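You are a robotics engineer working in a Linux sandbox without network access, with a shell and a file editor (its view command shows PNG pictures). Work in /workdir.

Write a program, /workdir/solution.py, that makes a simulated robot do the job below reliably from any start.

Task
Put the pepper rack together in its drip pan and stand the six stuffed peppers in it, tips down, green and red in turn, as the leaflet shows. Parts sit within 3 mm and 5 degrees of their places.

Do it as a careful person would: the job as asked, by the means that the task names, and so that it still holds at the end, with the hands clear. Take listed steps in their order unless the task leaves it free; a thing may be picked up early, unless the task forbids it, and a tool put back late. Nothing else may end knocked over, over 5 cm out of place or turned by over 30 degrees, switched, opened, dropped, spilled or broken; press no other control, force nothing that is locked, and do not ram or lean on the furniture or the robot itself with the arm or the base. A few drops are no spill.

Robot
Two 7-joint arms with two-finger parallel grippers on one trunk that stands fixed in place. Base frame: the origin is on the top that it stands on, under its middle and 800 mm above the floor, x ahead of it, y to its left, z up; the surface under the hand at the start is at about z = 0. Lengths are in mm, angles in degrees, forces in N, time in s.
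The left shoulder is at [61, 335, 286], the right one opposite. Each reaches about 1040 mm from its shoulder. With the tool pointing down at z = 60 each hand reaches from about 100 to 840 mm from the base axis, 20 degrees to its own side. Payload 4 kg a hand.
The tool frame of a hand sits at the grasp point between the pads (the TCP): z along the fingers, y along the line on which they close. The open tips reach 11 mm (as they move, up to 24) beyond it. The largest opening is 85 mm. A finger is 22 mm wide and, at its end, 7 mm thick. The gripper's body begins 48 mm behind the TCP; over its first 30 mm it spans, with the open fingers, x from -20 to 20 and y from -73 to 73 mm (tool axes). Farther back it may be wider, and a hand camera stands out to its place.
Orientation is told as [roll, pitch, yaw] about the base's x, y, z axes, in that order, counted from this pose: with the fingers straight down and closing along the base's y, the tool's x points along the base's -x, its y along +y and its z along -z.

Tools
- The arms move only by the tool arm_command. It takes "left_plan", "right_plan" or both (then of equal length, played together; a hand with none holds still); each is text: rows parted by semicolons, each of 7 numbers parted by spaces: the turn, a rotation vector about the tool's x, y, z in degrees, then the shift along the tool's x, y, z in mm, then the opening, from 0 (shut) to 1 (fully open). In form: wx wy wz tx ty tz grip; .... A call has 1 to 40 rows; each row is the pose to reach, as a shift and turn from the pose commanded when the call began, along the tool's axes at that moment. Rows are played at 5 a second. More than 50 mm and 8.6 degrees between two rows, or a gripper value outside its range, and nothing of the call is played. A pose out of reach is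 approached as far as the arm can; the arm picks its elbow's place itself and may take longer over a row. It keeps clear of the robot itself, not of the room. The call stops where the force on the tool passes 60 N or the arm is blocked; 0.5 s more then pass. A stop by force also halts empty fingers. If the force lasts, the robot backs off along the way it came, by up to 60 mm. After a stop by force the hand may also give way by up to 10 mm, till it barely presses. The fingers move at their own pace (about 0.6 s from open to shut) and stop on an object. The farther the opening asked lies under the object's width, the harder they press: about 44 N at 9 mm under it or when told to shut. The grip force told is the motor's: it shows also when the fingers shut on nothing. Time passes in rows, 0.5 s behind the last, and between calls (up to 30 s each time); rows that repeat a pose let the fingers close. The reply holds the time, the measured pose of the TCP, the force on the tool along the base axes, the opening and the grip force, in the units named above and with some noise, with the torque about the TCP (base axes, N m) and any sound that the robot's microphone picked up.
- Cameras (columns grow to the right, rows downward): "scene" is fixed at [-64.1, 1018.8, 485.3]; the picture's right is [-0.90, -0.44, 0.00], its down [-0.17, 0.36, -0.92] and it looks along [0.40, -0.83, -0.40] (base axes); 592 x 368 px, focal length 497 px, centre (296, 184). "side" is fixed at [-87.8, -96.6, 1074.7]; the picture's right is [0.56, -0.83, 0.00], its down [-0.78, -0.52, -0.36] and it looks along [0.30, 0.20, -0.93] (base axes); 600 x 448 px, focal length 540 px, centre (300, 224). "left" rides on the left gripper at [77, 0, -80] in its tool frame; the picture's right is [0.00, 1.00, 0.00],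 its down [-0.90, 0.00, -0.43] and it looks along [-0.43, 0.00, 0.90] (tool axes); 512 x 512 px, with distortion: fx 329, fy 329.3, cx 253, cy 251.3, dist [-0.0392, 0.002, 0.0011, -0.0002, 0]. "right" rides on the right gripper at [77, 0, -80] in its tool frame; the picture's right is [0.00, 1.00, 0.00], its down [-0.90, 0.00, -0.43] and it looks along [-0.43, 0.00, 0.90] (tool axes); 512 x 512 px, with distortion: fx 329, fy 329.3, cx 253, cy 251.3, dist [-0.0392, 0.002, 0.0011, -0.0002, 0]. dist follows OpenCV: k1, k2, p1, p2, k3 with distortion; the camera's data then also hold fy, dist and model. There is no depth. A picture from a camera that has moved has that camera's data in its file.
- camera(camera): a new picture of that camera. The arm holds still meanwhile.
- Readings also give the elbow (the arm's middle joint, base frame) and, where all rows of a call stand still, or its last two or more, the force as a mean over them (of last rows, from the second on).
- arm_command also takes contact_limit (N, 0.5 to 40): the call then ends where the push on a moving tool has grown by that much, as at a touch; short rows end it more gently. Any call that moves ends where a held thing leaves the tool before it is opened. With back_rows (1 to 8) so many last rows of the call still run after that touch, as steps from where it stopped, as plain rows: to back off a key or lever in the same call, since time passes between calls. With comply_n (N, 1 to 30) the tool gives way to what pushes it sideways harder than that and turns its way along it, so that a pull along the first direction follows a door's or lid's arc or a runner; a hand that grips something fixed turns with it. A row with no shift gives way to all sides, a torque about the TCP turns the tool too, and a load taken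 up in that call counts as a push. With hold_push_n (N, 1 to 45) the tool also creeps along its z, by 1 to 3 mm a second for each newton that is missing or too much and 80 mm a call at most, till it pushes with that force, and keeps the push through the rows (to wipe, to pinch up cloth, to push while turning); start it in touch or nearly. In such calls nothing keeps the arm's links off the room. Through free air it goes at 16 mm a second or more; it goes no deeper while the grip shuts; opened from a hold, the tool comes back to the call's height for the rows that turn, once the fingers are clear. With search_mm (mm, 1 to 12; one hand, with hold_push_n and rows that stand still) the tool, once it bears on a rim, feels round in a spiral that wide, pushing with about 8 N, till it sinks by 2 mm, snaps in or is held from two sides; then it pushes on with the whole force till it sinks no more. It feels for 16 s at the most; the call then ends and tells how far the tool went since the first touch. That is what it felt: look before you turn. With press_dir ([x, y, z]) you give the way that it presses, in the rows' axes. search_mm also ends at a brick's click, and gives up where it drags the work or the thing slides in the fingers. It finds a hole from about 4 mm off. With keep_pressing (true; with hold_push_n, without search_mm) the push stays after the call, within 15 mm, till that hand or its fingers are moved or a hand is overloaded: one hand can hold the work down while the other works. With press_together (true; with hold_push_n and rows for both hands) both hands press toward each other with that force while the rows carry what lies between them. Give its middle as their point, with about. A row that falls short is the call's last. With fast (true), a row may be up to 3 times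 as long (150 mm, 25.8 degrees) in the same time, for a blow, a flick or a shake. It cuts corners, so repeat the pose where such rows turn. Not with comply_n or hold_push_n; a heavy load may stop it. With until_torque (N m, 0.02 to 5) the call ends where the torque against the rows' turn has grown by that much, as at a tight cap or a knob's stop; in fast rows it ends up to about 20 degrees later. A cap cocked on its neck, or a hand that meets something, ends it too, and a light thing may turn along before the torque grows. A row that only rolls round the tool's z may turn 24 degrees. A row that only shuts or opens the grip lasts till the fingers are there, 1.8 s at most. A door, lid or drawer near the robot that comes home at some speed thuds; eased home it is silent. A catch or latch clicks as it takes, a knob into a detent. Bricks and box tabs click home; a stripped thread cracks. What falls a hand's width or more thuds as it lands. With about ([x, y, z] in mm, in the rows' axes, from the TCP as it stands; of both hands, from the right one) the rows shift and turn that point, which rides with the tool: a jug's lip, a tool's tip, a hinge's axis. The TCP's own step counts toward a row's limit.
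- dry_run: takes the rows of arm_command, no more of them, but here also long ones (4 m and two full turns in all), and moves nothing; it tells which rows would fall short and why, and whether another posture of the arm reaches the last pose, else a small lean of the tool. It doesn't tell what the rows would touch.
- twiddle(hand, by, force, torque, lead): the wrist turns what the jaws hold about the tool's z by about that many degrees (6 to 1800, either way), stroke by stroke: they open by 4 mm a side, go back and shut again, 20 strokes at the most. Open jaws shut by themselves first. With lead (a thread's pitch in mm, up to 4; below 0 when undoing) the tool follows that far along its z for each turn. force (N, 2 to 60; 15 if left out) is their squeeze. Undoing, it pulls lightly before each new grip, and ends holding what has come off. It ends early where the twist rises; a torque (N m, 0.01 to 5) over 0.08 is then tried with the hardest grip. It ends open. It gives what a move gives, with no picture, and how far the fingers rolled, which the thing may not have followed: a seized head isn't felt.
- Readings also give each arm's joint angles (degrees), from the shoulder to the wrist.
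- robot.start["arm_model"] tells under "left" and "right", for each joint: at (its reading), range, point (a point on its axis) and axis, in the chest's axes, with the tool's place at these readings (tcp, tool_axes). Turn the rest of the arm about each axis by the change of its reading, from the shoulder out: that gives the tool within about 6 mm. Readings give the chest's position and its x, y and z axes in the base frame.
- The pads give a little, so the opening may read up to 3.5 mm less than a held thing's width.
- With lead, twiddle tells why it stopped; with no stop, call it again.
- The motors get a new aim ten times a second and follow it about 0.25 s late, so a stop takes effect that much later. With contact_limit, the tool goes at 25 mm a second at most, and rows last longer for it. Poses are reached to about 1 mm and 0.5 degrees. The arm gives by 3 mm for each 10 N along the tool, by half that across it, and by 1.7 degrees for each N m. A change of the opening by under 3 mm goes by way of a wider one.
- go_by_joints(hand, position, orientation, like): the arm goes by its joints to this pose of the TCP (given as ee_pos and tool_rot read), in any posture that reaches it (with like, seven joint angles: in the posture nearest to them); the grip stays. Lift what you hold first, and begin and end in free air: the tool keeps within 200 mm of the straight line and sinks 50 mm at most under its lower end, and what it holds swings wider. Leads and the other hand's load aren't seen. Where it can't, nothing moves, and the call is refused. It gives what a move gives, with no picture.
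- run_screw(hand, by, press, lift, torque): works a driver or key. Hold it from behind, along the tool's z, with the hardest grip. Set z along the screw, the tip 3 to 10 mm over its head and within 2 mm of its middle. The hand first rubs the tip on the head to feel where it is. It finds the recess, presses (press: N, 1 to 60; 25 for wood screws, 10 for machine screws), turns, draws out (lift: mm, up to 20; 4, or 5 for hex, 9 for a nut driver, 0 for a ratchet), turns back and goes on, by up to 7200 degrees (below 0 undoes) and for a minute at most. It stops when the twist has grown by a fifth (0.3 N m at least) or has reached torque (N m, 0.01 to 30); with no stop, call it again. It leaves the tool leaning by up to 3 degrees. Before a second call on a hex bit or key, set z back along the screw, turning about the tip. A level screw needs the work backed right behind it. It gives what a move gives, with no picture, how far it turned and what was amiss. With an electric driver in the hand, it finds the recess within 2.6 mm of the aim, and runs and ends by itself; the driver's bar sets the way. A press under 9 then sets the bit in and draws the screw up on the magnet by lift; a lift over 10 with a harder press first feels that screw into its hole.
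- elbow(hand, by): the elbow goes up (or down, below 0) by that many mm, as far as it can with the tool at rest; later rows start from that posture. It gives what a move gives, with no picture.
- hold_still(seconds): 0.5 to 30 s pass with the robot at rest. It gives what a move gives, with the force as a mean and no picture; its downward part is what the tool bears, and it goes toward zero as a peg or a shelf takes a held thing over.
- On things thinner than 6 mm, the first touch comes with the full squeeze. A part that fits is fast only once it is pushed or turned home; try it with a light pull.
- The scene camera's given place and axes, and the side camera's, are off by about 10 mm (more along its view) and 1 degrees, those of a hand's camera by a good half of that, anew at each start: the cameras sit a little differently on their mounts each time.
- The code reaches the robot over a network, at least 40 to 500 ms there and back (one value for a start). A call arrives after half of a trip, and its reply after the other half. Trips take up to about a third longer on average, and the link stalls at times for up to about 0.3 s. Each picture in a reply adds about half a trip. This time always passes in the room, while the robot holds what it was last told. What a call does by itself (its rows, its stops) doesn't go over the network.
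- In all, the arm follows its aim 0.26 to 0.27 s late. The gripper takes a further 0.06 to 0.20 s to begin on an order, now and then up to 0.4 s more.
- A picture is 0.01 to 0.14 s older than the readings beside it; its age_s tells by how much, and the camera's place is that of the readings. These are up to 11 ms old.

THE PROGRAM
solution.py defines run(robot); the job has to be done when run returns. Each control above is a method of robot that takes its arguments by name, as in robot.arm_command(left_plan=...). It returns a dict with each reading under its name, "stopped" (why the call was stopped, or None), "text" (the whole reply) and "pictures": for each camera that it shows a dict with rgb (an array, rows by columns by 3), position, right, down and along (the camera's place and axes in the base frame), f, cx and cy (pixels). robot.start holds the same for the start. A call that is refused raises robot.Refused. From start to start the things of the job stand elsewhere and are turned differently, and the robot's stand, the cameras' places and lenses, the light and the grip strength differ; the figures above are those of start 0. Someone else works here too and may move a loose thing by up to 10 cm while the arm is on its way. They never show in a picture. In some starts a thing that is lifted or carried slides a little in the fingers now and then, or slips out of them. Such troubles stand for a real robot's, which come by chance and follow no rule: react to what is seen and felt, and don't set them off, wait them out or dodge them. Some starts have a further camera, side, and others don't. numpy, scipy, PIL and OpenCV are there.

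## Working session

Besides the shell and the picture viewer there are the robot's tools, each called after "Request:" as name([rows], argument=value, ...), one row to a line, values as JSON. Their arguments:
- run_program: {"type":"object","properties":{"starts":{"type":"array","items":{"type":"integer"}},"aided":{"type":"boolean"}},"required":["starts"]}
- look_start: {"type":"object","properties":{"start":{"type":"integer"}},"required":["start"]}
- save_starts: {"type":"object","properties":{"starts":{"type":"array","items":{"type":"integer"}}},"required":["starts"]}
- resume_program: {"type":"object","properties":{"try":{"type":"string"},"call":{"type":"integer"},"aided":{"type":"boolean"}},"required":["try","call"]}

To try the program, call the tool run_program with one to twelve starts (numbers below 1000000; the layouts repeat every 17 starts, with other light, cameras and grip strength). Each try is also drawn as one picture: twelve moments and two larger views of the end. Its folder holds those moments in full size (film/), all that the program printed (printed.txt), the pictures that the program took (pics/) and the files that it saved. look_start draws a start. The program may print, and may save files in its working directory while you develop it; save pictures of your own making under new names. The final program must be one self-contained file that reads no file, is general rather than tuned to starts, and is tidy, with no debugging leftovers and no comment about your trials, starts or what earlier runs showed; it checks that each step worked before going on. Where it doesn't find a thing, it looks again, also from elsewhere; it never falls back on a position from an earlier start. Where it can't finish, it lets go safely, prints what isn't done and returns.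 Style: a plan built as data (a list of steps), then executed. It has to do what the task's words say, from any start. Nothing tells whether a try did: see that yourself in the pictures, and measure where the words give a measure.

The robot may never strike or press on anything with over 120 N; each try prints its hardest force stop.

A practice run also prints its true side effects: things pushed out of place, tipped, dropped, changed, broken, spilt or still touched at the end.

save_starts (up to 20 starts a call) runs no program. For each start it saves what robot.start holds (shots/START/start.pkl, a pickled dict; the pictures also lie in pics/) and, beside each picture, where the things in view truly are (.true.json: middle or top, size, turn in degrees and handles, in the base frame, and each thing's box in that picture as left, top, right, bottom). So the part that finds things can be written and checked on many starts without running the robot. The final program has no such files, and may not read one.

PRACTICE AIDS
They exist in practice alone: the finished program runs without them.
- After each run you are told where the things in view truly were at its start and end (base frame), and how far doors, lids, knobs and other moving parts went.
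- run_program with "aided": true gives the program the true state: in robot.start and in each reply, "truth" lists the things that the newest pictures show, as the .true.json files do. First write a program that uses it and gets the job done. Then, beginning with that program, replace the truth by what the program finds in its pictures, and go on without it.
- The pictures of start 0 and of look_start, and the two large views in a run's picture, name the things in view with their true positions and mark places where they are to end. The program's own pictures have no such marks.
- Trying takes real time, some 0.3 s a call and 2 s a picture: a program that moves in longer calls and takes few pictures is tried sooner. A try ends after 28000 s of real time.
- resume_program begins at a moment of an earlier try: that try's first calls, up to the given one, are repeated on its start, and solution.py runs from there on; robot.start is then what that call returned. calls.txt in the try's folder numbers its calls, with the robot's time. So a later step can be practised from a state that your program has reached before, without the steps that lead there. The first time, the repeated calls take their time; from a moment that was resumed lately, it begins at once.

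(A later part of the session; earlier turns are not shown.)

```bash
cd /workdir; cat src/50_parts.py src/60_search.py
```

```text
# ---------------------------------------------------------------------------------------------
# The things on the table
# ---------------------------------------------------------------------------------------------

LYING = turn(90 * X)
FROM_THE_SIDE = pose_of([[0, 1, 0], [0, 0, -1], [-1, 0, 0]], (0, 0, 0))
END_TO_END = FROM_THE_SIDE @ turn(90 * Z)
EITHER_WAY = (0, 180)
DARK_ON_WOOD = np.array([1.0, 0.0, -1.0])
WHITE_ON_WOOD = np.array([0.0, -0.3, -0.5])
SHINY = np.array([0.0, 0.0, -0.5])
CREAM_ON_SKIN = np.array([0.0, -0.2, -0.1])


@dataclass(eq=False)
class Grip:
    """A way to hold a part: the finger tips reach some depth past a point on it.

    The tool may lean about the line on which the fingers close, be offset across that line, be
    flipped about its own axis, and spin about the part's.
    """
    point: tuple
    axes: np.ndarray
    width: float
    opening: float
    squeeze: float
    depths: tuple
    leans: tuple = (0,)
    offsets: tuple = (0,)
    flips: tuple = (0,)
    spins: tuple = (0,)

    def tool(self, depth, lean=0, offset=0, flip=0, spin=0):
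        """The tool's pose in the part's frame."""
        tilt = np.radians(abs(lean))
        beyond = (depth - 7 * np.sin(tilt)) / np.cos(tilt) - finger_reach(self.width)
        return (turn(spin * Z) @ shift(self.point) @ self.axes @ shift(offset * X) @ turn(flip * Z) @ turn(lean * Y)
                @ shift(beyond * Z))

    def choices(self):
        """The tool poses on offer, and for each a cost that grows as it gets less plain."""
        options = np.array(list(product(self.depths, self.leans, self.offsets, self.flips, self.spins)), float)
        costs = self.depths[0] - options[:, 0] + np.abs(options[:, [1, 2, 4]]).sum(axis=1) / 8
        return np.array([self.tool(*option) for option in options]), costs


@dataclass(eq=False)
class Kind:
    """A kind of thing: its outline, the boxes that it fills, and the balls that it fills when carried.

    A part is seated by its top grip. From its side grip it can be passed to the other hand's top
    grip. Spare grips only serve to lift it out of a tight place.
    """
    name: str
    shape: Shape
    boxes: list
    balls: np.ndarray = None
    top_grip: Grip = None
    side_grip: Grip = None
    spare_grips: tuple = ()
    seat_turns: tuple = EITHER_WAY
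    clearance: float = 0.0


@dataclass(eq=False)
class Thing:
    """A thing on the table or in a hand. One that is not sure needs a closer look."""
    kind: Kind
    pose: np.ndarray
    colour: str = ""
    sure: bool = True

    def boxes(self):
        return [box.moved(self.pose) for box in self.kind.boxes]

    def solids(self):
        return [carry(self.pose, solid) for solid in self.kind.shape.solids]


def rounded_rectangle(length, width, radius, z):
    corners = grid((radius - length / 2, length / 2 - radius), (radius - width / 2, width / 2 - radius), [0])
    return (corners[:, None] + ring(radius, z, 24)).reshape(-1, 3)


def turned_solid(*profile):
    return np.concatenate([ring(radius, z) for z, radius in profile])


def clear_rim(points, eye):
    """The pan's rim where it is not seen against the shadow at its foot."""
    outward = unit(points[:, :2] - np.clip(points[:, :2], (-135, -45), (135, 45)))
    return (points[:, 2] > 16) & (((eye - points)[:, :2] * outward).sum(axis=1) < 0.03 * eye[2])


PAN = Kind("pan", Shape([np.r_[rounded_rectangle(299.8, 119.8, 14.3, 17.1), rounded_rectangle(291.8, 111.8, 10.3, 1)]],
                        contrast=DARK_ON_WOOD, shown=clear_rim),
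           [block((-150, 150), (-60, 60), (0, 4))]
           + [block((-150, 150), (y - 3, y + 3), (0, 18)) for y in (-57, 57)]
           + [block((x - 3, x + 3), (-60, 60), (0, 18)) for x in (-147, 147)]
           + [block((x - 7, x + 7), (-29, 29), (0, 19)) for x in (-126, 126)])
PAN_FLOOR = 4.0
SOCKET_TOP = 19.0

BOARD_TOP = 8.0
HOLDERS = [place(x, -60, BOARD_TOP, 90) for x in (-50, 50)]
RACK_BOARD = Kind("rack board", Shape([grid((-145, 145), (-110, 110), [BOARD_TOP])], contrast=WHITE_ON_WOOD),
                  [block((-145, 145), (-110, 110), (0, BOARD_TOP))]
                  + [block((-29, 29), (-7.5, 7.5), (0, 12)).moved(holder) for holder in HOLDERS]
                  + [block((x - 6, x + 6), (28, 72), (BOARD_TOP, 26)) for x in (-60, 60)])
PEPPER_BOARD = Kind("pepper board", Shape([grid((-125, 125), (-125, 125), [BOARD_TOP])], contrast=WHITE_ON_WOOD),
                    [block((-125, 125), (-125, 125), (0, BOARD_TOP))])

LEAFLET_LEAN = turn(26.7 * Y)
LEAFLET_DEPTH = 193.0
LEAFLET = Kind("leaflet", Shape([carry(LEAFLET_LEAN, grid((0, 1), (-210, 210), (0, 297)))]),
               [block((0, 130), (-212, 212), (0, 299)).moved(LEAFLET_LEAN)])

LEG_HEIGHT = 72.0
FLAT_DEPTHS = (6, 4, 3, 2, 1, 0)
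LEG = Kind("leg",
           Shape([grid((-23, 23), (-2, 2), (2, 56.5)),
                  np.r_[grid((-11, 11), (-2, 2), (56, 66)), grid((-7, 7), (-1, 1), [LEG_HEIGHT])]]),
           [block((-23, 23), (-2, 2), (0, 56)), block((-11, 11), (-2, 2), (56, LEG_HEIGHT))],
           np.c_[grid((-14, 14), [0], (9, 28, 47)), np.full(6, 11)],
           top_grip=Grip((0, 0, 55), TOOL_DOWN, 4, 30, 0, (12,), (0, -9, 9, -16, 16, -23, 23, -30, 30), flips=EITHER_WAY),
           side_grip=Grip((0, 0, 18), FROM_THE_SIDE, 46, 56, 30, FLAT_DEPTHS, (0, -10, -20, 10), (0, 6)),
           spare_grips=(Grip((0, 0, 30), FROM_THE_SIDE, 46, 56, 30, FLAT_DEPTHS, (0, -20, 20), (0, -16, 18), EITHER_WAY),
                        Grip((0, 0, 36), END_TO_END, 72, 82, 55, FLAT_DEPTHS, (0, -20, 20), (0, -6, 6), EITHER_WAY)),
           clearance=32)
LEG_TOP = Shape([], [grid((side * 11, side * 23), (-2, 2), [56]) for side in (-1, 1)] + [grid((-7, 7), (-1.1, 1.1), [LEG_HEIGHT])],
                contrast=SHINY)


def plain_edges(points, eye):
    """The plate's edges, but not its open ends, nor its sides from so close that their seams mislead."""
    sides = np.abs(points[:, 1]) > 27.5
    return np.where(sides, np.linalg.norm(points - eye, axis=1) > 220, points[:, 2] > -3)


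HOLES = (-90, -54, -18, 18, 54, 90)
SLOT = 126.0
PLATE_TOP = 62.0
PLATE = Kind("plate",
             Shape([grid(np.linspace(-138, 138, 15), (-28, 28), (-12, 0))],
                   holes=[[ring(13.5, z) + x * X for z in (0, -2)] for x in HOLES]
                   + [[grid((x - 2.75, x + 2.75), (-11.75, 11.75), [z]) for z in (0, -2)] for x in (-SLOT, SLOT)],
                   shown=plain_edges),
             [block((-138, 138), (-28, 28), (-12, 0))],
             np.c_[grid(np.linspace(-128, 128, 9), (-18, 18), [-4]), np.full(18, 13)],
             top_grip=Grip((0, 0, -4), TOOL_DOWN, 56, 72, 34, (6, 4), (0, -12, 12, -22, 22), (0, -12, 12, -24, 24), EITHER_WAY),
             spare_grips=(Grip((0, 0, -4), TOOL_DOWN, 56, 66, 34, (6, 3), (0, -25, 25), (0, -45, 45, -70, 70), EITHER_WAY),),
             clearance=55)
PLATE_FACE = Shape([], [grid(np.linspace(-138, 138, 15), (-28, 28), [0])], PLATE.shape.holes[:6], shown=plain_edges)

PEPPER_RADIUS = 16.5
PEPPER_TIP = -32.5
STUFFING = ring(10.3, 37.8)
PEPPER = Kind("pepper",
              Shape([turned_solid((PEPPER_TIP, 0.8), (-31, 2.9), (-29, 5), (-26, 6.5), (-22, 8.2), (-17, 9.8), (-11, 11.1),
                                  (1, 11.8)),
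                     turned_solid((1, 16.2), (23, 16.2)),
                     turned_solid((23, 14.2), (33, 14.2), (36.3, 13.6), (37.8, 11), (40.5, 3))],
                    holes=[[STUFFING, STUFFING]]),
              [block((-16.5, 16.5), (-16.5, 16.5), (0, 22.5)), block((-14, 14), (-14, 14), (22.5, 41)),
               block((-11, 11), (-11, 11), (PEPPER_TIP, 0))],
              np.array([(0, 0, -22, 11), (0, 0, 5, 18), (0, 0, 25, 18)], float),
              top_grip=Grip((0, 0, 33), TOOL_DOWN, 29, 47, 23, (8.5,), flips=EITHER_WAY),
              side_grip=Grip((0, 0, 7), FROM_THE_SIDE, 32.5, 55, 27, (9.5, 6), (0, -10, -18, -26, -33, 10), spins=(0, -18, 18)),
              spare_grips=(Grip((0, 0, 12), FROM_THE_SIDE, 32.5, 44, 27, (9, 6, 3), (0, -25, 25, -45, 45), (0, 6, -6),
                                EITHER_WAY, (0, -20, 20)),
                           Grip((0, 0, 4), END_TO_END, 73, 84, 67, (10, 7), flips=EITHER_WAY,
                                spins=(0, -20, 20, -35, 35, -50, 50, -62, 62))),
              seat_turns=(0, 180, -20, 20, 160, 200), clearance=80)
PEPPER_TOP = Shape([], [STUFFING], contrast=CREAM_ON_SKIN)


@dataclass(eq=False)
class Seat:
    """A part's place in the rack, in the pan's frame."""
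    kind: Kind
    pose: np.ndarray
    colour: str = ""


LEG_SEATS = [Seat(LEG, place(x, 0, PAN_FLOOR, 90)) for x in (-SLOT, SLOT)]
PLATE_SEAT = Seat(PLATE, shift(PLATE_TOP * Z))
PEPPER_SEATS = [Seat(PEPPER, shift(x, 0, PLATE_TOP), colour) for x, colour in zip(HOLES, ("green", "red") * 3)]
SEATS = [*LEG_SEATS, PLATE_SEAT, *PEPPER_SEATS]


def alike(things, like):
    """Those of some things or seats that are of the same kind and colour as another."""
    return [thing for thing in things if (thing.kind, thing.colour) == (like.kind, like.colour)]


# ---------------------------------------------------------------------------------------------
# Searching the table
# ---------------------------------------------------------------------------------------------

CELL = 2.5
MAP_X, MAP_Y = np.arange(40, 840, CELL), np.arange(-700, 760, CELL)
EDGE_BINS = 8


def colour_classes(rgb):
    red, green, blue = np.moveaxis(rgb, -1, 0)
    total = np.maximum(red + green + blue, 1)
    warmth, share = (red - blue) / total, (green - blue) / np.maximum(red - blue, 1)
    grey = (np.abs(warmth) < 0.11) & (green < 1.15 * red)
    return {"wood": (warmth > 0.14) & (share > 0.25) & (share < 0.6) & (red < 1.9 * green),
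            "grey": grey, "dark": grey & (total < 270), "pale": grey & (total > 330),
            "green": (green > 1.1 * red) & (green > 1.2 * blue),
            "red": (red > 1.65 * green) & (share < 0.13) & (red > 50),
            "bacon": (warmth > 0.08) & (red > 140) & (share > 0.11) & (share < 0.31)}


def edge_classes(rgb):
    """For each of some directions: how clearly an edge faces that way."""
    smooth = cv2.GaussianBlur(rgb, (0, 0), 0.6)
    along_x, along_y = (cv2.Sobel(smooth, cv2.CV_32F, *order) / 8 for order in ((0, 1), (1, 0)))
    doubled = ((along_x + 1j * along_y) ** 2).mean(axis=2)
    strength = np.clip(np.abs(doubled) ** 0.5 / 5 - 0.4, 0, 1)
    return {index: strength * np.cos(np.angle(doubled) - 2 * np.pi * index / EDGE_BINS) for index in range(EDGE_BINS)}


def edge_bin(angles):
    return np.round(np.asarray(angles) / 180 * EDGE_BINS).astype(int) % EDGE_BINS


class TopView:
    """Pictures laid onto a level plane, as maps of colour classes and of edge directions."""

    def __init__(self, pictures, height, hidden_by=()):
        self.height = height
        points = np.dstack(np.meshgrid(MAP_X, MAP_Y, [height], indexing="ij"))
        sums, weights = {}, 1e-9
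        for picture in pictures:
            pixels = np.clip(picture.project(points), -9, 999)
            seen = picture.sample(picture.free_view(hidden_by), pixels)
            weight = seen * (300 / np.linalg.norm(points - picture.camera[:3, 3], axis=2)).astype(np.float32) ** 6
            rgb = picture.sample(picture.rgb, pixels)
            for name, layer in {**colour_classes(rgb), **edge_classes(rgb)}.items():
                sums[name] = sums.get(name, 0) + weight * layer
            weights = weights + weight
        self.layers = {name: (layer / weights).astype(np.float32) for name, layer in sums.items()}

    def search(self, pattern, yaws, least, count=1, near=None):
        """The poses where a pattern scores best, and no less than some least score: anywhere, or near a point.

        A pattern lists (layer, weight, points). Points on the layer "edge" carry the angle of their normal.
        """
        border = int(max(np.linalg.norm(points[:, :2], axis=1).max() for _, _, points in pattern) / CELL) + 2
        padded = {name: np.pad(cv2.GaussianBlur(layer, (0, 0), 0.7), border) for name, layer in self.layers.items()}
        best, best_yaw = np.zeros((2, len(MAP_X), len(MAP_Y)), np.float32)
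        for yaw in yaws:
            score = np.zeros_like(best)
            for layer, weight, points in pattern:
                cells = np.round(carry(turn(yaw * Z), points)[:, :2] / CELL).astype(int) + border
                names = edge_bin(points[:, 2] + yaw) if layer == "edge" else [layer] * len(points)
                total = np.zeros_like(best)
                for name, (row, column) in zip(names, cells):
                    total += padded[name][row:row + len(MAP_X), column:column + len(MAP_Y)]
                score += total * (weight / len(points))
            best_yaw[score > best] = yaw
            best = np.maximum(best, score)
        if near is not None:
            best[np.hypot(MAP_X[:, None] - near[0], MAP_Y - near[1]) > 70] = 0
        poses = []
        while len(poses) < count and best.max() >= least:
            row, column = np.unravel_index(best.argmax(), best.shape)
            poses.append(place(MAP_X[row], MAP_Y[column], self.height, best_yaw[row, column]))
            cv2.circle(best, (int(column), int(row)), int(27 / CELL), 0, -1)
        return poses

    def far_edge(self):
        """How far ahead the table top reaches, at the least, where its end is in sight."""
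        wood = cv2.blur(self.layers["wood"], (41, 3)) > 0.6
        ends = MAP_X[::-1][wood[::-1].argmax(axis=0)]
        return float(np.percentile(ends[wood.any(axis=0) & (np.abs(MAP_Y + 150) < 250)], 60))


def frame_points(length, width, spacing=14.0):
    """Points round a rectangle, each with the angle of its normal."""
    xs, ys = (np.linspace(-side / 2, side / 2, int(side / spacing) + 2)[1:-1] for side in (length, width))
    return np.r_[grid(xs, (-width / 2, width / 2), [90]), grid((-length / 2, length / 2), ys, [0])]


def slab_pattern(layer, length, width):
    return [(layer, 0.5, frame_points(length - 14, width - 14)), ("wood", 0.5, frame_points(length + 16, width + 16))]


def pepper_pattern(colour):
    """A pepper lying with the middle of its bacon band at the origin and its stem end towards -y."""
    return [(colour, 0.45, np.r_[grid((-5, 0, 5), (17, 23, 29), [0]), grid([0], [35], [0])]),
            (colour, 0.3, grid((-8, 0, 8), (-17, -22), [0])),
            ("bacon", 0.25, grid((-10, 0, 10), (-5, 0, 5), [0])),
            (colour, -0.4, np.r_[grid((-9, 0, 9), (-4, 4, -35), [0]), grid((-17, 17), (23, 35), [0])])]


PLATE_PATTERN = [("edge", 0.5, np.c_[np.concatenate([ring(13.5, 0, 8) + x * X for x in HOLES])[:, :2], np.arange(48) * 45]),
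                 ("edge", 0.25, frame_points(276, 56)),
                 ("grey", 0.25, grid(np.linspace(-130, 130, 11), (-21, 21), [0]))]
FLAT_LEG_PATTERN = [("edge", 0.5, np.r_[grid((-23, 23), range(-18, 30, 8), [0]), grid(range(-16, 17, 8), [32], [90])]),
                    ("edge", 0.3, np.r_[grid((-19, -15, 15, 19), [-24], [90]), grid((-11, 11), (-28, -32), [0]),
                                        grid((-3, 3), [-40], [90])]),
                    ("grey", 0.2, np.r_[grid((-17, 0, 17), (-18, 4, 26), [0]), grid((-4, 4), [-31], [0])])]
LEAFLET_PATTERN = [("pale", 0.4, grid((8, 16), np.linspace(-200, 200, 21), [0])),
                   ("wood", 0.4, grid([-7], np.linspace(-200, 200, 21), [0])),
                   ("wood", 0.2, grid((0, 8), (-224, 224), [0]))]


@dataclass
class Clue:
    """How to find a kind of thing: by a level pattern at some height, on which the thing has a certain pose.

    A part that has strayed may have the pattern at other heights, and tilted about its x and y axes.
    """
    kind: Kind
    pattern: list
    height: float
    yaws: range
    least: float
    pose: np.ndarray
    play: tuple
    colour: str = ""
    count: int = 1
    stray_heights: tuple = ()
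    stray_tilts: tuple = ()

    def guesses(self, pictures, hidden_by=(), near=None):
        spots = TopView(pictures, self.height, hidden_by).search(self.pattern, self.yaws, self.least, self.count, near)
        return [Thing(self.kind, spot @ self.pose, self.colour) for spot in spots]

    def refit(self, pose, pictures, hidden_by=(), reaches=(8, 5, 3, 2), play=None):
        return fit_shape(self.kind.shape, pose, pictures, play or self.play, reaches, hidden_by, inverse(self.pose))

    def locate(self, near, pictures, hidden_by):
        """The best fit, in any pose near some point, to close pictures from several sides."""
        poses = []
        for picture in pictures:
            eye = picture.camera[:3, 3]
            for thing in self.guesses([picture], hidden_by, near)[:2]:
                spot = thing.pose @ inverse(self.pose)
                ray = (eye - spot[:3, 3]) / (eye[2] - self.height)
                poses += [shift((height - self.height) * ray) @ spot @ turn((*tilt, 0)) @ self.pose
                          for height, tilt in product(self.stray_heights, self.stray_tilts)]
        masks = [picture.free_view(hidden_by) for picture in pictures]
        poses.sort(key=lambda pose: -closeness(self.kind.shape, pose, pictures, masks))
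        play = (8, 8 * (self.kind is not PEPPER), 5, 5, 5, 5)
        return best_of([self.refit(pose, pictures, hidden_by, (10, 6, 4, 3, 2), play) for pose in poses[:12]])


ON_THE_TABLE = (0, 0, 3, 6, 6, 0)
PAN_CLUE = Clue(PAN, slab_pattern("dark", 296, 116), 12, range(0, 180, 3), 0.6, shift(-12 * Z), ON_THE_TABLE)
RACK_BOARD_CLUE = Clue(RACK_BOARD, slab_pattern("pale", 290, 220), 8, range(0, 180, 3), 0.6, shift(-8 * Z), ON_THE_TABLE)
PEPPER_BOARD_CLUE = Clue(PEPPER_BOARD, slab_pattern("pale", 250, 250), 8, range(0, 90, 3), 0.6, shift(-8 * Z), ON_THE_TABLE)
LEAFLET_CLUE = Clue(LEAFLET, LEAFLET_PATTERN, 0, range(-44, 45, 2), 0.4, np.eye(4), ON_THE_TABLE)
FLAT_LEG_CLUE = Clue(LEG, FLAT_LEG_PATTERN, 10, range(0, 360, 5), 0.3, LYING @ shift(0, -2, -32), (0, 0, 4, 4, 4, 0), count=8,
                     stray_heights=(4, 8, 12, 18, 25, 32), stray_tilts=tuple(product((0, -15, 15), repeat=2)))
PLATE_CLUES = [Clue(PLATE, PLATE_PATTERN, height, range(0, 180, 2), 0.3, np.eye(4), (2, 2, 2, 5, 5, 5), count=2,
                    stray_heights=(height - 7, height, height + 7), stray_tilts=tuple(product((0, -15, 15), (0, -6, 6, -13, 13))))
               for height in (17, 35, 53, 71)]
PEPPER_CLUES = [Clue(PEPPER, pepper_pattern(colour), 22, range(0, 360, 10), 0.4, LYING @ shift(-11 * Z), (2, 0, 8, 4, 4, 0.7),
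                     colour, 3, (17, 21, 25, 33, 45, 60, 72, 80), tuple((tilt, 0) for tilt in (0, -15, 15, -35, 35)))
                for colour in ("green", "red")]
PART_CLUES = [FLAT_LEG_CLUE, *PLATE_CLUES, *PEPPER_CLUES]


def nearest_turn(pose, like):
    """Of a pose and its half turn about z, the one that is turned more like another."""
    return pose if pose[:3, 0] @ like[:3, 0] >= 0 else pose @ HALF_TURN


# ---------------------------------------------------------------------------------------------
# Setting the cameras true
# ---------------------------------------------------------------------------------------------

def adjust_mounts(landmarks, sightings, reach):
    """Move the cameras on their mounts, and the landmarks on the table, till the sighted edges agree.

    A sighting is a landmark and its match in a picture.
    """
    arms = list(dict.fromkeys(match.picture.arm for _, match in sightings))
    play = np.r_[np.tile([1, 1, 1, 6, 6, 10], len(arms)), np.tile([0, 0, 3, 10, 10, 0], len(landmarks))]

    def posed(values):
        changes = [twist(six) for six in (values * play).reshape(-1, 6)]
        return ({arm: CAMERA_MOUNT @ change for arm, change in zip(arms, changes)},
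                {thing: thing.pose @ change for thing, change in zip(landmarks, changes[len(arms):])})

    def residuals(values):
        mounts, poses = posed(values)
        return np.concatenate([match.gaps(poses[thing], match.picture.tool @ mounts[match.picture.arm]) * match.weights
                               for thing, match in sightings])

    start = np.concatenate([untwist(inverse(CAMERA_MOUNT) @ arm.mount) for arm in arms])
    values = np.r_[start / play[:len(start)], np.zeros(6 * len(landmarks))]
    mounts, poses = posed(narrow_down(residuals, values, reach))
    for arm, mount in mounts.items():
        arm.mount = mount
    for thing, pose in poses.items():
        thing.pose = pose


def calibrate_cameras(pan, boards, pictures):
    """Find how the hand cameras truly sit, from pictures of the pan and the boards."""
    sightings = []
    for picture in pictures:
        fit = fit_shape(PAN.shape, pan.pose, [picture], (2, 2, 4, 10, 10, 20), (30, 20, 12, 6, 3, 2))
        if fit.good(0.55, 120):
            sightings.append((pan, Match(picture, PAN.shape, fit.pose, 2, picture.free_view())))
    if any(sum(match.picture.arm is picture.arm for _, match in sightings) < 2 for picture in pictures):
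        raise Trouble("the pan was not seen well enough to set the cameras true")
    adjust_mounts([pan], sightings, 30)
    for reach in (10, 5, 3, 2):
        sightings = [(thing, Match(picture, thing.kind.shape, thing.pose, reach, picture.free_view()))
                     for thing in (pan, *boards) for picture in pictures]
        sightings = [(thing, match) for thing, match in sightings if len(match.points) > 25]
        adjust_mounts([pan, *boards], sightings, reach)
    shares = [match.agreeing(pan.pose) / match.count for thing, match in sightings if thing is pan and match.count > 120]
    if min(shares) < 0.4:
        raise Trouble("the pictures of the pan do not agree")
```

```bash
cd /workdir; cat src/70_table.py
```

```text
# ---------------------------------------------------------------------------------------------
# What is known about the table
# ---------------------------------------------------------------------------------------------

NEAREST_WALL = 610.0
LEAFLET_ZONE = block((470, 900), (80, 900), (0, 275))
WORK_ZONE = block((100, 900), (-600, 700), (0, 80))
IN_A_HOLDER = (2, 0, 1, 0.5, 1.5, 0)
SEATED_LOOKS = {LEG: (LEG_TOP, (2, 0.3, 0.3, 0.7, 0.5, 1)),
                PLATE: (PLATE_FACE, (0.5, 1, 0.7, 2, 1.5, 4)),
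                PEPPER: (PEPPER_TOP, (0, 0, 0, 3, 3, 2))}
SEAT_TOLERANCE = 4.0
SEAT_TILT = 5.0


def solids_of(things):
    return [solid for thing in things for solid in thing.solids()]


def pepper_colour(pictures, points):
    """Which of the peppers' colours shows most where some points lie."""
    samples = np.concatenate([picture.sample(picture.rgb, picture.project(points)[None]) for picture in pictures])
    classes = colour_classes(samples)
    return max(("green", "red"), key=lambda colour: classes[colour].mean())


class Table:
    """The things as last seen. The parts in the rack are kept by their seats, posed in the pan's frame."""

    def __init__(self):
        self.pan = self.rack_board = self.pepper_board = self.leaflet = None
        self.wall = NEAREST_WALL
        self.loose, self.placed = [], {}
        self.stocked_holders = list(HOLDERS)

    def boards(self):
        return [board for board in (self.rack_board, self.pepper_board) if board]

    def rack(self, but=None):
        return [Thing(seat.kind, self.pan.pose @ pose, seat.colour) for seat, pose in self.placed.items() if seat is not but]

    def furniture(self):
        wall = block((self.wall, 1500), (-1500, 1500), (0, 900))
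        return [wall, *(self.leaflet.boxes() if self.leaflet else [LEAFLET_ZONE])]

    def obstacles(self, but=None):
        if self.pan is None:
            return [WORK_ZONE]
        things = [self.pan, *self.boards(), *self.rack(), *self.loose]
        return [box for thing in things if thing is not but for box in thing.boxes()]

    def covers(self, but=None):
        """The solids of the parts that may hide something."""
        return solids_of([*self.rack(), *(part for part in self.loose if part.sure and part is not but)])

    def ground(self, point):
        """The height of what a thing would lie on at some point."""
        spot = np.r_[point[:2], 1, 0][None]
        return max([0.0] + [2 * base.kind.boxes[0].half[2] for base in (self.pan, *self.boards())
                            if base.boxes()[0].gap(spot) < 0])

    def target(self, seat):
        """Where a part has to go: peppers go by the plate as it sits."""
        in_pan = seat.pose
        if seat.kind is PEPPER:
            in_pan = self.placed[PLATE_SEAT] @ inverse(PLATE_SEAT.pose) @ seat.pose
        return self.pan.pose @ in_pan

    def missing(self, like):
        """How many parts of some sort are neither in the rack nor known for sure."""
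        return len(alike(SEATS, like)) - len(alike(self.placed, like)) - sum(part.sure for part in alike(self.loose, like))

    def remove(self, part):
        self.loose.remove(part)
        if part.kind is LEG and self.rack_board:
            self.stocked_holders = [holder for holder in self.stocked_holders
                                    if distance(self.rack_board.pose @ holder, part.pose) > 10]

    # From high up

    def _find(self, clue, known, pictures):
        hidden_by = solids_of(picture.arm.other.carried() for picture in pictures[:1] if picture.arm.other.load)
        for thing in clue.guesses(pictures, hidden_by):
            pose = clue.refit(thing.pose, pictures, hidden_by, (12, 8, 5, 3)).pose
            return replace(thing, pose=nearest_turn(pose, known.pose) if known else pose)
        return None

    def find_pan(self, pictures):
        pan = self._find(PAN_CLUE, self.pan, pictures)
        if pan is None:
            raise Trouble("the pan is not in sight")
        self.pan = pan

    def find_fixtures(self, pictures):
        """Find the pan, the boards, the leaflet and the wall."""
        self.find_pan(pictures)
        self.rack_board = self._find(RACK_BOARD_CLUE, self.rack_board, pictures) or self.rack_board
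        self.pepper_board = self._find(PEPPER_BOARD_CLUE, self.pepper_board, pictures) or self.pepper_board
        if self.leaflet is None:
            self.leaflet = next(iter(LEAFLET_CLUE.guesses(pictures)), None)
            self.wall = max(NEAREST_WALL, TopView(pictures, 0).far_edge() - 10)

    def find_parts(self, pictures):
        """Find the parts that are not in the rack."""
        self.loose = []
        hidden_by = self.covers() + (self.leaflet.solids() if self.leaflet else [])
        if self.missing(PLATE_SEAT):
            fit = best_of([clue.refit(part.pose, pictures, hidden_by)
                           for clue in PLATE_CLUES for part in clue.guesses(pictures, hidden_by)])
            self._add(Thing(PLATE, fit.pose), fit, 0.9)
        for clue in filter(self.missing, PEPPER_CLUES):
            for part in clue.guesses(pictures, hidden_by):
                part.pose[2, 3] = self.ground(part.pose[:3, 3]) + PEPPER_RADIUS
                self._add(part, clue.refit(part.pose, pictures, self.covers()), 0.75)
        if self.rack_board and self.missing(FLAT_LEG_CLUE):
            self._find_legs_in_holders(pictures)
        if self.missing(FLAT_LEG_CLUE) > 0:
            fits = [FLAT_LEG_CLUE.refit(part.pose, pictures, hidden_by) for part in FLAT_LEG_CLUE.guesses(pictures, hidden_by)]
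            for fit in sorted(fits, key=merit, reverse=True)[:3]:
                self._add(Thing(LEG, fit.pose), fit)

    def _add(self, part, fit, agreement=np.inf):
        note("found", part.colour, part.kind.name, fmt(fit.pose), fit)
        if fit.good(0.25, 8):
            self.loose.append(replace(part, pose=fit.pose, sure=fit.good(agreement, 20)))

    def _find_legs_in_holders(self, pictures):
        def fits_on(board):
            return [fit_shape(LEG.shape, board @ holder, pictures, (0.5, 0, 0.5, 0.5, 0.5, 0), (3, 2), self.covers())
                    for holder in HOLDERS]

        board = self.rack_board
        if len(self.stocked_holders) == len(HOLDERS):
            board.pose = max(board.pose, board.pose @ HALF_TURN,
                             key=lambda pose: sum((fit.agreement - 0.5) * fit.count for fit in fits_on(pose)) + 8 * pose[0, 1])
        for holder, fit in zip(HOLDERS, fits_on(board.pose)):
            stocked = any(holder is other for other in self.stocked_holders)
            note("holder", stocked, fit)
            if stocked or fit.good(0.45, 8):
                self.loose.append(Thing(LEG, board.pose @ holder, sure=stocked))

    # From close by

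    def locate(self, part, pictures):
        """Make sure of a doubtful part, or strike it off."""
        if part.kind is LEG and slope(part.pose) < 45:
            fit = fit_shape(LEG.shape, part.pose, pictures, IN_A_HOLDER, (5, 3, 2), self.covers())
        else:
            fit = best_of([clue.locate(part.pose[:3, 3], pictures, self.covers()) for clue in alike(PART_CLUES, part)])
        note("locate", part.kind.name, fmt(part.pose), "->", fmt(fit.pose), fit)
        part.pose, part.sure = fit.pose, fit.good(0.65)
        if not part.sure:
            self.remove(part)

    def confirm(self, part, picture):
        """Measure a loose part anew from where the hand hovers over it."""
        if part.kind is LEG and slope(part.pose) < 45:
            fit = fit_shape(LEG.shape, part.pose, [picture], IN_A_HOLDER, (5, 3, 2))
        elif part.kind is PEPPER and slope(part.pose) < 45:
            fit = fit_shape(PEPPER_TOP, part.pose, [picture], SEATED_LOOKS[PEPPER][1])
        else:
            fit = alike(PART_CLUES, part)[0].refit(part.pose, [picture], self.covers(part), (12, 8, 5, 3, 2))
        note("confirm", part.kind.name, fmt(part.pose), "->", fmt(fit.pose), fit)
        skin = carry(fit.pose, np.r_[grid((-4, 0, 4), [0], (-8, -14, -20)), ring(12.3, 35, 8)])
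        if fit.count >= 12 and (not fit.good(0.5, 12) or distance(fit.pose, part.pose) > 10
                                or part.colour and pepper_colour([picture], skin) != part.colour):
            self.remove(part)
            raise Trouble(f"the {part.kind.name} is no longer where it was")
        part.pose = fit.pose

    def sight_pan(self, pictures, hidden_by=(), tolerance=6.0):
        fit = PAN_CLUE.refit(self.pan.pose, pictures, solids_of([*self.rack(), *self.loose]) + list(hidden_by))
        note("confirm pan", fmt(self.pan.pose), "->", fmt(fit.pose), fit)
        if not fit.good(0.55) or distance(fit.pose, self.pan.pose) > tolerance:
            raise Trouble("the pan is no longer where it was")
        return fit.pose

    def measure(self, seat, pictures, hidden_by=()):
        """The fit of a part that may sit in a seat."""
        shape, play = SEATED_LOOKS[seat.kind]
        covers = {LEG: [part for part in self.loose if part.kind is PLATE],
                  PLATE: [thing for thing in self.rack() if thing.kind is PEPPER], PEPPER: []}[seat.kind]
        guess = self.pan.pose @ self.placed[seat] if seat in self.placed else self.target(seat)
        fit = fit_shape(shape, guess, pictures, play, (6, 4, 3, 2), solids_of(covers) + list(hidden_by))
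        note("measure", seat.kind.name, fmt(inverse(self.target(seat)) @ fit.pose), fit)
        return fit

    def _check(self, seat, pictures):
        """Keep a seat's part if it sits as it should, or can't be seen. Any other part there counts as loose."""
        fit = best_of([self.measure(seat, [picture]) for picture in pictures])
        if fit.count < 12:
            return
        there, error = fit.good(0.6, 12), inverse(self.target(seat)) @ fit.pose
        colour = seat.colour and pepper_colour(pictures, carry(fit.pose, ring(12.3, 37, 16)))
        if there or seat in self.placed:
            self.loose = [part for part in self.loose if part.kind is not seat.kind or distance(part.pose, fit.pose) > 20]
        if there and colour == seat.colour and np.abs(error[:3, 3]).max() <= SEAT_TOLERANCE and slope(error) <= SEAT_TILT:
            self.placed[seat] = inverse(self.pan.pose) @ fit.pose
        elif self.placed.pop(seat, None) is not None or there:
            self.loose.append(Thing(seat.kind, fit.pose, colour, sure=there and seat.kind is PEPPER))

    def inspect(self, pictures):
        """Find out which seats hold their parts. A plate that sits well has both legs under it."""
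        self.pan.pose = self.sight_pan(pictures)
        self._check(PLATE_SEAT, pictures)
        if PLATE_SEAT in self.placed:
            self.placed = {seat: seat.pose for seat in LEG_SEATS} | self.placed
        else:
            self.placed = {seat: pose for seat, pose in self.placed.items() if seat.kind is LEG}
        for seat in PEPPER_SEATS if PLATE_SEAT in self.placed else LEG_SEATS:
            self._check(seat, pictures)
```

```bash
cd /workdir; cat src/80_job.py src/90_plan.py
```

```text
# ---------------------------------------------------------------------------------------------
# The job
# ---------------------------------------------------------------------------------------------

SURVEY_SPOTS = [(370, -290), (400, 30), (370, 370)]
SURVEY_SHIFTS = [(0, 0), (-60, 50), (60, -60), (-70, -90), (50, 80)]
ALL_ROUND = range(0, 360, 30)
HOVER = 60.0
MEETING_HEIGHT = 110.0
IN_HAND_PLAY = (1, 8, 1, 5, 0.5, 5)
SLIDES = [np.array([0, swing, 0, across, 0, out]) for swing, across, out in product((-10, 0, 10), (-5, 0, 5), (0, 6))]


def holds_upright(arm):
    return slope(arm.load.pose) > 135


class Job:
    def __init__(self, robot):
        self.left, self.right = self.arms = Arm(robot, "left"), Arm(robot, "right")
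        self.left.other, self.right.other = self.right, self.left
        self.table = Table()
        self.surveys, self.overview = 0, []

    # Getting about

    def planner(self, arm, but=None, **options):
        return Planner(arm, self.table.furniture(), self.table.obstacles(but), **options)

    def reach(self, arm, courses, extra_costs=0.0, **options):
        """Take an arm to the start of the best course, the other arm making way if it is free to and hinders."""
        if arm.other.load is None or arm.load is not None:
            costs, postures = self.planner(arm, alone=True, **options).rate(courses)
            costs = costs + extra_costs
            if not np.isfinite(costs).any():
                raise NoWay(f"the {arm.name} arm cannot reach its goal")
            if (self.planner(arm, **options).rate(courses)[0] + extra_costs).min() < costs.min() + 1.5:
                with suppress(NoWay):
                    return self.planner(arm, **options).travel(courses, extra_costs)
            self.park(arm.other, arm.balls(postures[costs.argmin()]))
        return self.planner(arm, **options).travel(courses, extra_costs)

    def park(self, arm, clear_of=None):
        """Take an arm to its own side, where it is also well clear of some balls."""
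        side, planner = (1 if arm is self.left else -1), self.planner(arm)
        spots = grid((260, 360), side * np.array([400, 480, 580]), (170 if arm.load else 300, 420))
        tools = np.array([place(*spot, yaw) @ TOOL_DOWN for spot, yaw in product(spots, range(0, 360, 45))])
        costs = (tools[:, 2, 3] + np.abs(tools[:, 1, 3])) / 100
        if clear_of is not None:
            room = [gap_between(arm.balls(posture)[12:], clear_of) for posture in planner.rate(tools[:, None])[1]]
            costs += np.maximum(110 - np.array(room), 0) / 8
        planner.travel(tools[:, None], costs)

    def view(self, arm, target, reaches, yaws, slants):
        """A picture of a point, from the handiest viewpoint that the other arm does not block."""
        arm.set_fingers(FULL_OPENING)
        choices = list(product(reaches, yaws, slants))
        tools = np.array([viewpoint(target, *choice) for choice in choices])
        costs = np.array([(reach - reaches[0]) / 30 + abs(slant - slants[0]) / 10 for reach, _, slant in choices])
        if arm.other.load:
            eyes = (tools @ arm.mount)[:, None, :3, 3]
            sight = np.pad(eyes + np.linspace(0, 0.85, 12)[:, None] * (target - eyes), [(0, 0), (0, 0), (0, 1)])
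            costs = costs + np.maximum(25 - gap_between(sight, arm.other.balls()), 0) / 3
        self.reach(arm, tools[:, None], costs)
        return arm.look()

    def free_arm(self, point):
        nearer = self.left if point[1] > -150 else self.right
        return nearer.other if nearer.load else nearer

    # Looking

    def survey(self):
        """Look the whole table over from high up, each time from other places."""
        offset = SURVEY_SHIFTS[self.surveys % len(SURVEY_SHIFTS)]
        self.surveys += 1
        self.overview = []
        for spot in np.add(SURVEY_SPOTS, offset):
            self.overview.append(self.view(self.free_arm(spot), np.r_[spot, 0], (480, 440), ALL_ROUND, (5, 15)))
        self.table.find_fixtures(self.overview)
        self.table.find_parts(self.overview)

    def calibrate(self):
        """Look at the pan with each hand from several sides, and set both cameras true by it."""
        pan, pictures = self.table.pan.pose, list(self.overview)
        for arm in (self.right, self.left):
            yaws = heading(pan) + np.array([90, 270, 70, 110, 250, 290])
            for _ in range(2):
                pictures.append(self.view(arm, pan[:3, 3], (260, 300), yaws, (8, 15, 25)))
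                yaws = heading(arm.pose @ TOOL_DOWN) + 180 + np.array([0, -20, 20, -40, 40])
        calibrate_cameras(self.table.pan, self.table.boards(), pictures)
        self.table.find_parts(self.overview)
        note("mounts", [untwist(inverse(CAMERA_MOUNT) @ arm.mount) for arm in self.arms], fmt(self.table.pan.pose))

    def inspect(self):
        """See what sits in the rack. What seems to have left it is looked for from the other side too."""
        pan, expected, pictures = self.table.pan.pose, dict(self.table.placed), []
        arm, yaws = self.free_arm(pan[:3, 3]), heading(pan) + np.array([90, 270, 75, 105, 255, 285])
        for _ in range(2):
            pictures.append(self.view(arm, carry(pan, 50 * Z), (270, 310), yaws, (25, 18)))
            self.table.placed = dict(expected)
            self.table.inspect(pictures)
            if set(expected) <= set(self.table.placed):
                break
            yaws = heading(arm.pose @ TOOL_DOWN) + np.array([180, 160, 200, 135, 225, 45, -45])

    def measure_load(self, arm, pictures):
        """Find how the part truly sits in the hand."""
        part = arm.carried()
        pads = inverse(arm.load.pose) @ shift(12 * Z)
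        fit = fit_shape(part.kind.shape, part.pose, pictures, IN_HAND_PLAY, (5, 3, 2), axes=pads)
        if not fit.good(0.8):
            guesses = [part.pose @ pads @ twist(slide) @ inverse(pads) for slide in SLIDES]
            others = [fit_shape(part.kind.shape, guess, pictures, IN_HAND_PLAY, (10, 6, 3, 2), axes=pads) for guess in guesses]
            best = max(others, key=lambda other: other.agreement)
            note("slides", fit, best)
            fit = best if best.agreement > fit.agreement + 0.06 else fit
        note("load", part.kind.name, untwist(inverse(pads) @ inverse(part.pose) @ fit.pose @ pads), fit)
        if not fit.good(0.45):
            raise Trouble(f"the {part.kind.name} cannot be made out in the {arm.name} hand")
        arm.load.pose = inverse(arm.pose) @ fit.pose

    # Taking hold

    def close_on(self, arm, part, grip, tool):
        """Bring open fingers from a hover round a part, and shut them on it."""
        arm.set_fingers(grip.opening)
        arm.way_out = arm.aim
        grasp = part.pose @ tool
        if arm.feel(grasp, force=7) and distance(arm.pose, grasp) > 3:
            raise Trouble(f"the fingers met something on their way to the {part.kind.name}")
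        arm.set_fingers(grip.squeeze)
        if abs(arm.width - grip.width) > 2.5:
            raise Trouble(f"the fingers did not get hold of the {part.kind.name}")
        arm.load = replace(part, pose=inverse(tool))

    def seating_courses(self, seat, load):
        """The ways to lower a part, held in a certain way, into its seat."""
        tools = [self.table.target(seat) @ turn(spin * Z) @ inverse(load.pose) for spin in seat.kind.seat_turns]
        return [[raised(tool, seat.kind.clearance), tool] for tool in tools]

    def pick(self, seat):
        """Take up the handiest part for a seat."""
        offers = []
        for arm, part in product(self.arms, self.table.loose):
            if (part.kind, part.colour) != (seat.kind, seat.colour):
                continue
            grip = part.kind.top_grip if slope(part.pose) < 45 else part.kind.side_grip
            tools, costs = map(np.array, zip(*grip.choices()))
            if grip is part.kind.top_grip:
                loads = [replace(part, pose=inverse(tool)) for tool in tools]
                costs += [self.planner(arm, opening=grip.opening, load=load, alone=True)
                          .rate(self.seating_courses(seat, load))[0].min() for load in loads]
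            courses = [[raised(part.pose @ tool, HOVER), part.pose @ tool] for tool in tools]
            rating = self.planner(arm, part, opening=grip.opening, alone=True).rate(courses)[0] + costs
            handedness = 10 * ((arm is self.left) != (grip is part.kind.top_grip))
            offers.append((rating.min() + handedness, arm, part, grip, tools, courses, costs))
        if not offers:
            raise Trouble(f"no {seat.colour} {seat.kind.name} is in sight")
        _, arm, part, grip, tools, courses, costs = min(offers, key=lambda offer: offer[0])
        arm.set_fingers(FULL_OPENING)
        tool = tools[self.reach(arm, courses, costs, but=part, opening=grip.opening)]
        self.table.confirm(part, arm.look())
        arm.move(raised(part.pose @ tool, HOVER - 15))
        self.close_on(arm, part, grip, tool)
        self.table.remove(part)
        arm.way_out = raised(arm.aim, HOVER)
        arm.back_out()
        return arm

    def meetings(self, giver):
        """Poses in which a part may be passed over, clear of the things, its top leaning towards the taker."""
        spots = grid(range(240, 521, 70), range(-320, 241, 70), [0])
        things = [self.table.pan, *self.table.loose]
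        room = np.min([box.gap(np.pad(spots, [(0, 0), (0, 1)])[:, None]) for thing in things for box in thing.boxes()], axis=0)
        costs = np.maximum(90 - room, 0) / 15 + np.linalg.norm(spots[:, :2] - giver.pose[:2, 3], axis=1) / 150
        towards = 180 if giver is self.right else 0
        return zip(*[(place(*spots[index, :2], MEETING_HEIGHT, towards + swing) @ turn(tilt * X), costs[index])
                     for index, swing, tilt in product(np.argsort(costs)[:10], (-50, -25, 0, 25, 50), (42, 52))])

    def hand_over(self, giver):
        """Pass a part that was picked up lying to the other hand, which takes it by its top."""
        taker, grip = giver.other, giver.load.kind.top_grip
        tools = [grip.tool(0, spin) for spin in (0, 180)]

        def takings(pose, backs):
            return [[pose @ raised(tool, back) for back in backs] for tool in tools]

        meetings, costs = self.meetings(giver)
        offers = [[meeting @ inverse(giver.load.pose)] for meeting in meetings]
        planner = self.planner(taker, opening=grip.opening, alone=True)
        takes = planner.rate([course for meeting in meetings for course in takings(meeting, (HOVER, 0))])[0]
        self.reach(giver, offers, costs + takes.reshape(-1, len(tools)).min(axis=1))
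        taker.set_fingers(FULL_OPENING)
        tool = tools[self.reach(taker, takings(giver.carried().pose, (HOVER, 40)), opening=grip.opening)]
        self.measure_load(giver, [giver.look(), taker.look()])
        part = giver.carried()
        taker.move(part.pose @ raised(tool, 35))
        self.close_on(taker, part, grip, tool)
        taker.way_out, giver.way_out = None, giver.aim @ shift(-HOVER * Z)
        giver.let_go(part.kind.side_grip.opening)
        giver.back_out()
        return taker

    # Seating

    def watch(self, arm, point, yaws):
        """Pictures of a hand's work: its own, and one from the side by the other hand."""
        side_view = self.view(arm.other, point, (290, 340, 400), yaws, (55, 45, 65, 35))
        return [arm.look(), side_view]

    def seat_leg(self, arm, seat):
        yaws = heading(self.table.pan.pose) + np.add.outer((0, 180), (-45, -25, 0, 25, 45)).ravel()
        pictures = self.watch(arm, carry(arm.carried().pose, 20 * Z), yaws)
        self.measure_load(arm, pictures)
        self.table.pan.pose = self.table.sight_pan(pictures, arm.carried().solids())
        tool = nearest_turn(self.table.target(seat), arm.carried().pose) @ inverse(arm.load.pose)
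        arm.move(raised(tool, SOCKET_TOP - PAN_FLOOR + 6))
        arm.feel(raised(tool, -4), force=5, step=2.5)
        note("leg ends", fmt(inverse(self.table.target(seat)) @ arm.carried().pose))
        if arm.pose[2, 3] > tool[2, 3] + 6:
            raise Trouble("the leg did not go home in its socket")

    def seat_plate(self, arm, seat):
        pan = self.table.pan.pose
        pictures = self.watch(arm, carry(pan, 60 * Z), heading(pan) + np.add.outer((90, 270), (-25, -12, 0, 12, 25)).ravel())
        self.measure_load(arm, pictures)
        self.table.sight_pan(pictures[1:], arm.carried().solids(), 2.0)
        tips = [carry(self.table.placed[leg_seat], LEG_HEIGHT * Z) for leg_seat in LEG_SEATS]
        first, second = tips[0][0] + SLOT, tips[1][0] - SLOT
        sideways = place(0, (tips[0][1] + tips[1][1]) / 2, 0, np.degrees((tips[1][1] - tips[0][1]) / (2 * SLOT)))
        above, caught = PAN_FLOOR + LEG_HEIGHT + 7, PAN_FLOOR + LEG_HEIGHT - 5
        held = inverse(arm.load.pose)
        flip = np.eye(4) if arm.carried().pose[:3, 0] @ pan[:3, 0] > 0 else HALF_TURN

        def tool(along, first_end, second_end):
            tilt = turn(np.degrees((first_end - second_end) / (2 * SLOT)) * Y)
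            return self.table.pan.pose @ sideways @ shift(along, 0, (first_end + second_end) / 2) @ tilt @ flip @ held

        note("tips", tips)
        arm.move(tool(first, above, 2 * above - caught))
        arm.feel(tool(first, caught, above), tool(second, caught, above), tool(second, caught, caught),
                 tool(0, caught, caught), tool(0, PLATE_TOP - 1, PLATE_TOP - 1), force=4, step=2.0)
        self.measure_load(arm, [arm.look(), arm.other.look()])
        note("plate ends", fmt(inverse(self.table.target(seat)) @ arm.carried().pose))
        if carry(arm.carried().pose, np.outer((-SLOT, SLOT), X))[:, 2].max() > PLATE_TOP + 6:
            raise Trouble("the plate did not go down over both tabs")

    def seat_pepper(self, arm, seat):
        pictures = [arm.look()]
        self.measure_load(arm, pictures)
        plate = self.table.measure(PLATE_SEAT, pictures, arm.carried().solids())
        if plate is None or distance(plate, self.table.placed[PLATE_SEAT]) > 6:
            raise Trouble("the rack is no longer where it was")
        self.table.placed[PLATE_SEAT] = plate
        hole = self.table.target(seat)
        tool = hole @ turn(heading(inverse(hole) @ arm.carried().pose) * Z) @ inverse(arm.load.pose)
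        arm.move(raised(tool, -PEPPER_TIP + 5))
        arm.feel(raised(tool, 0.5), force=3, step=3.0)
        note("pepper ends", fmt(inverse(hole) @ arm.carried().pose))
        if arm.pose[2, 3] > tool[2, 3] + 10:
            raise Trouble("the pepper did not go into its hole")

    def fill(self, seat):
        """Fetch a part, set it in its seat, and see that it sits there."""
        arm = next((arm for arm in self.arms if arm.load), None) or self.pick(seat)
        if not holds_upright(arm):
            arm = self.hand_over(arm)
        self.reach(arm, self.seating_courses(seat, arm.load))
        arm.way_out = arm.aim
        {LEG: self.seat_leg, PLATE: self.seat_plate, PEPPER: self.seat_pepper}[seat.kind](arm, seat)
        self.table.placed[seat] = inverse(self.table.pan.pose) @ self.table.target(seat)
        arm.way_out = raised(arm.aim, HOVER)
        arm.let_go(seat.kind.top_grip.opening)
        arm.back_out()
        self.inspect()
        if seat not in self.table.placed:
            raise Trouble(f"the {seat.kind.name} does not sit as it should")

    # Getting out of trouble

    def recover(self):
        """Back both hands out of their work, and look at everything afresh."""
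        for arm in sorted(self.arms, key=lambda arm: arm.load is not None):
            if arm.load is None and arm.way_out is not None:
                arm.set_fingers(min(max(arm.opening, arm.width + 20), FULL_OPENING))
            arm.back_out()
        loaded = [arm for arm in self.arms if arm.load]
        if loaded:
            self.park(loaded[0])
            self.table.find_pan([self.view(loaded[0].other, self.table.pan.pose[:3, 3], (420, 380), ALL_ROUND, (5, 15))])
        else:
            self.survey()
        self.inspect()

    def withdraw(self):
        for arm in self.arms:
            self.park(arm)


# ---------------------------------------------------------------------------------------------
# The plan
# ---------------------------------------------------------------------------------------------

ATTEMPTS = 3


@dataclass(eq=False)
class Step:
    name: str
    action: object
    seat: Seat = None


PLAN = [Step("find the pan and the parts", Job.survey),
        Step("set the cameras true", Job.calibrate),
        *[Step(f"stand leg {number} in its socket", Job.fill, seat) for number, seat in enumerate(LEG_SEATS, 1)],
        Step("lay the plate over the tabs", Job.fill, PLATE_SEAT),
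        *[Step(f"stand a {colour} pepper in hole {number}", Job.fill, seat) for colour in ("green", "red")
          for number, seat in enumerate(PEPPER_SEATS, 1) if seat.colour == colour],
        Step("take the hands clear", Job.withdraw)]


def run(robot):
    job = Job(robot)
    finished, failures, upset = set(), dict.fromkeys(PLAN, 0), False

    def open_steps():
        return [step for step in PLAN if (step.seat not in job.table.placed if step.seat else step not in finished)]

    while open_steps() and max(failures.values()) < ATTEMPTS:
        step = open_steps()[0]
        try:
            if upset:
                job.recover()
            else:
                note("==", step.name)
                step.action(job, *([step.seat] if step.seat else []))
                finished.add(step)
            upset = False
        except Trouble as trouble:
            print(f"{step.name}: {trouble}")
            note("!!", trouble)
            failures[step] += 1
            upset = True
    for step in open_steps():
        print(f"not done: {step.name}")
```

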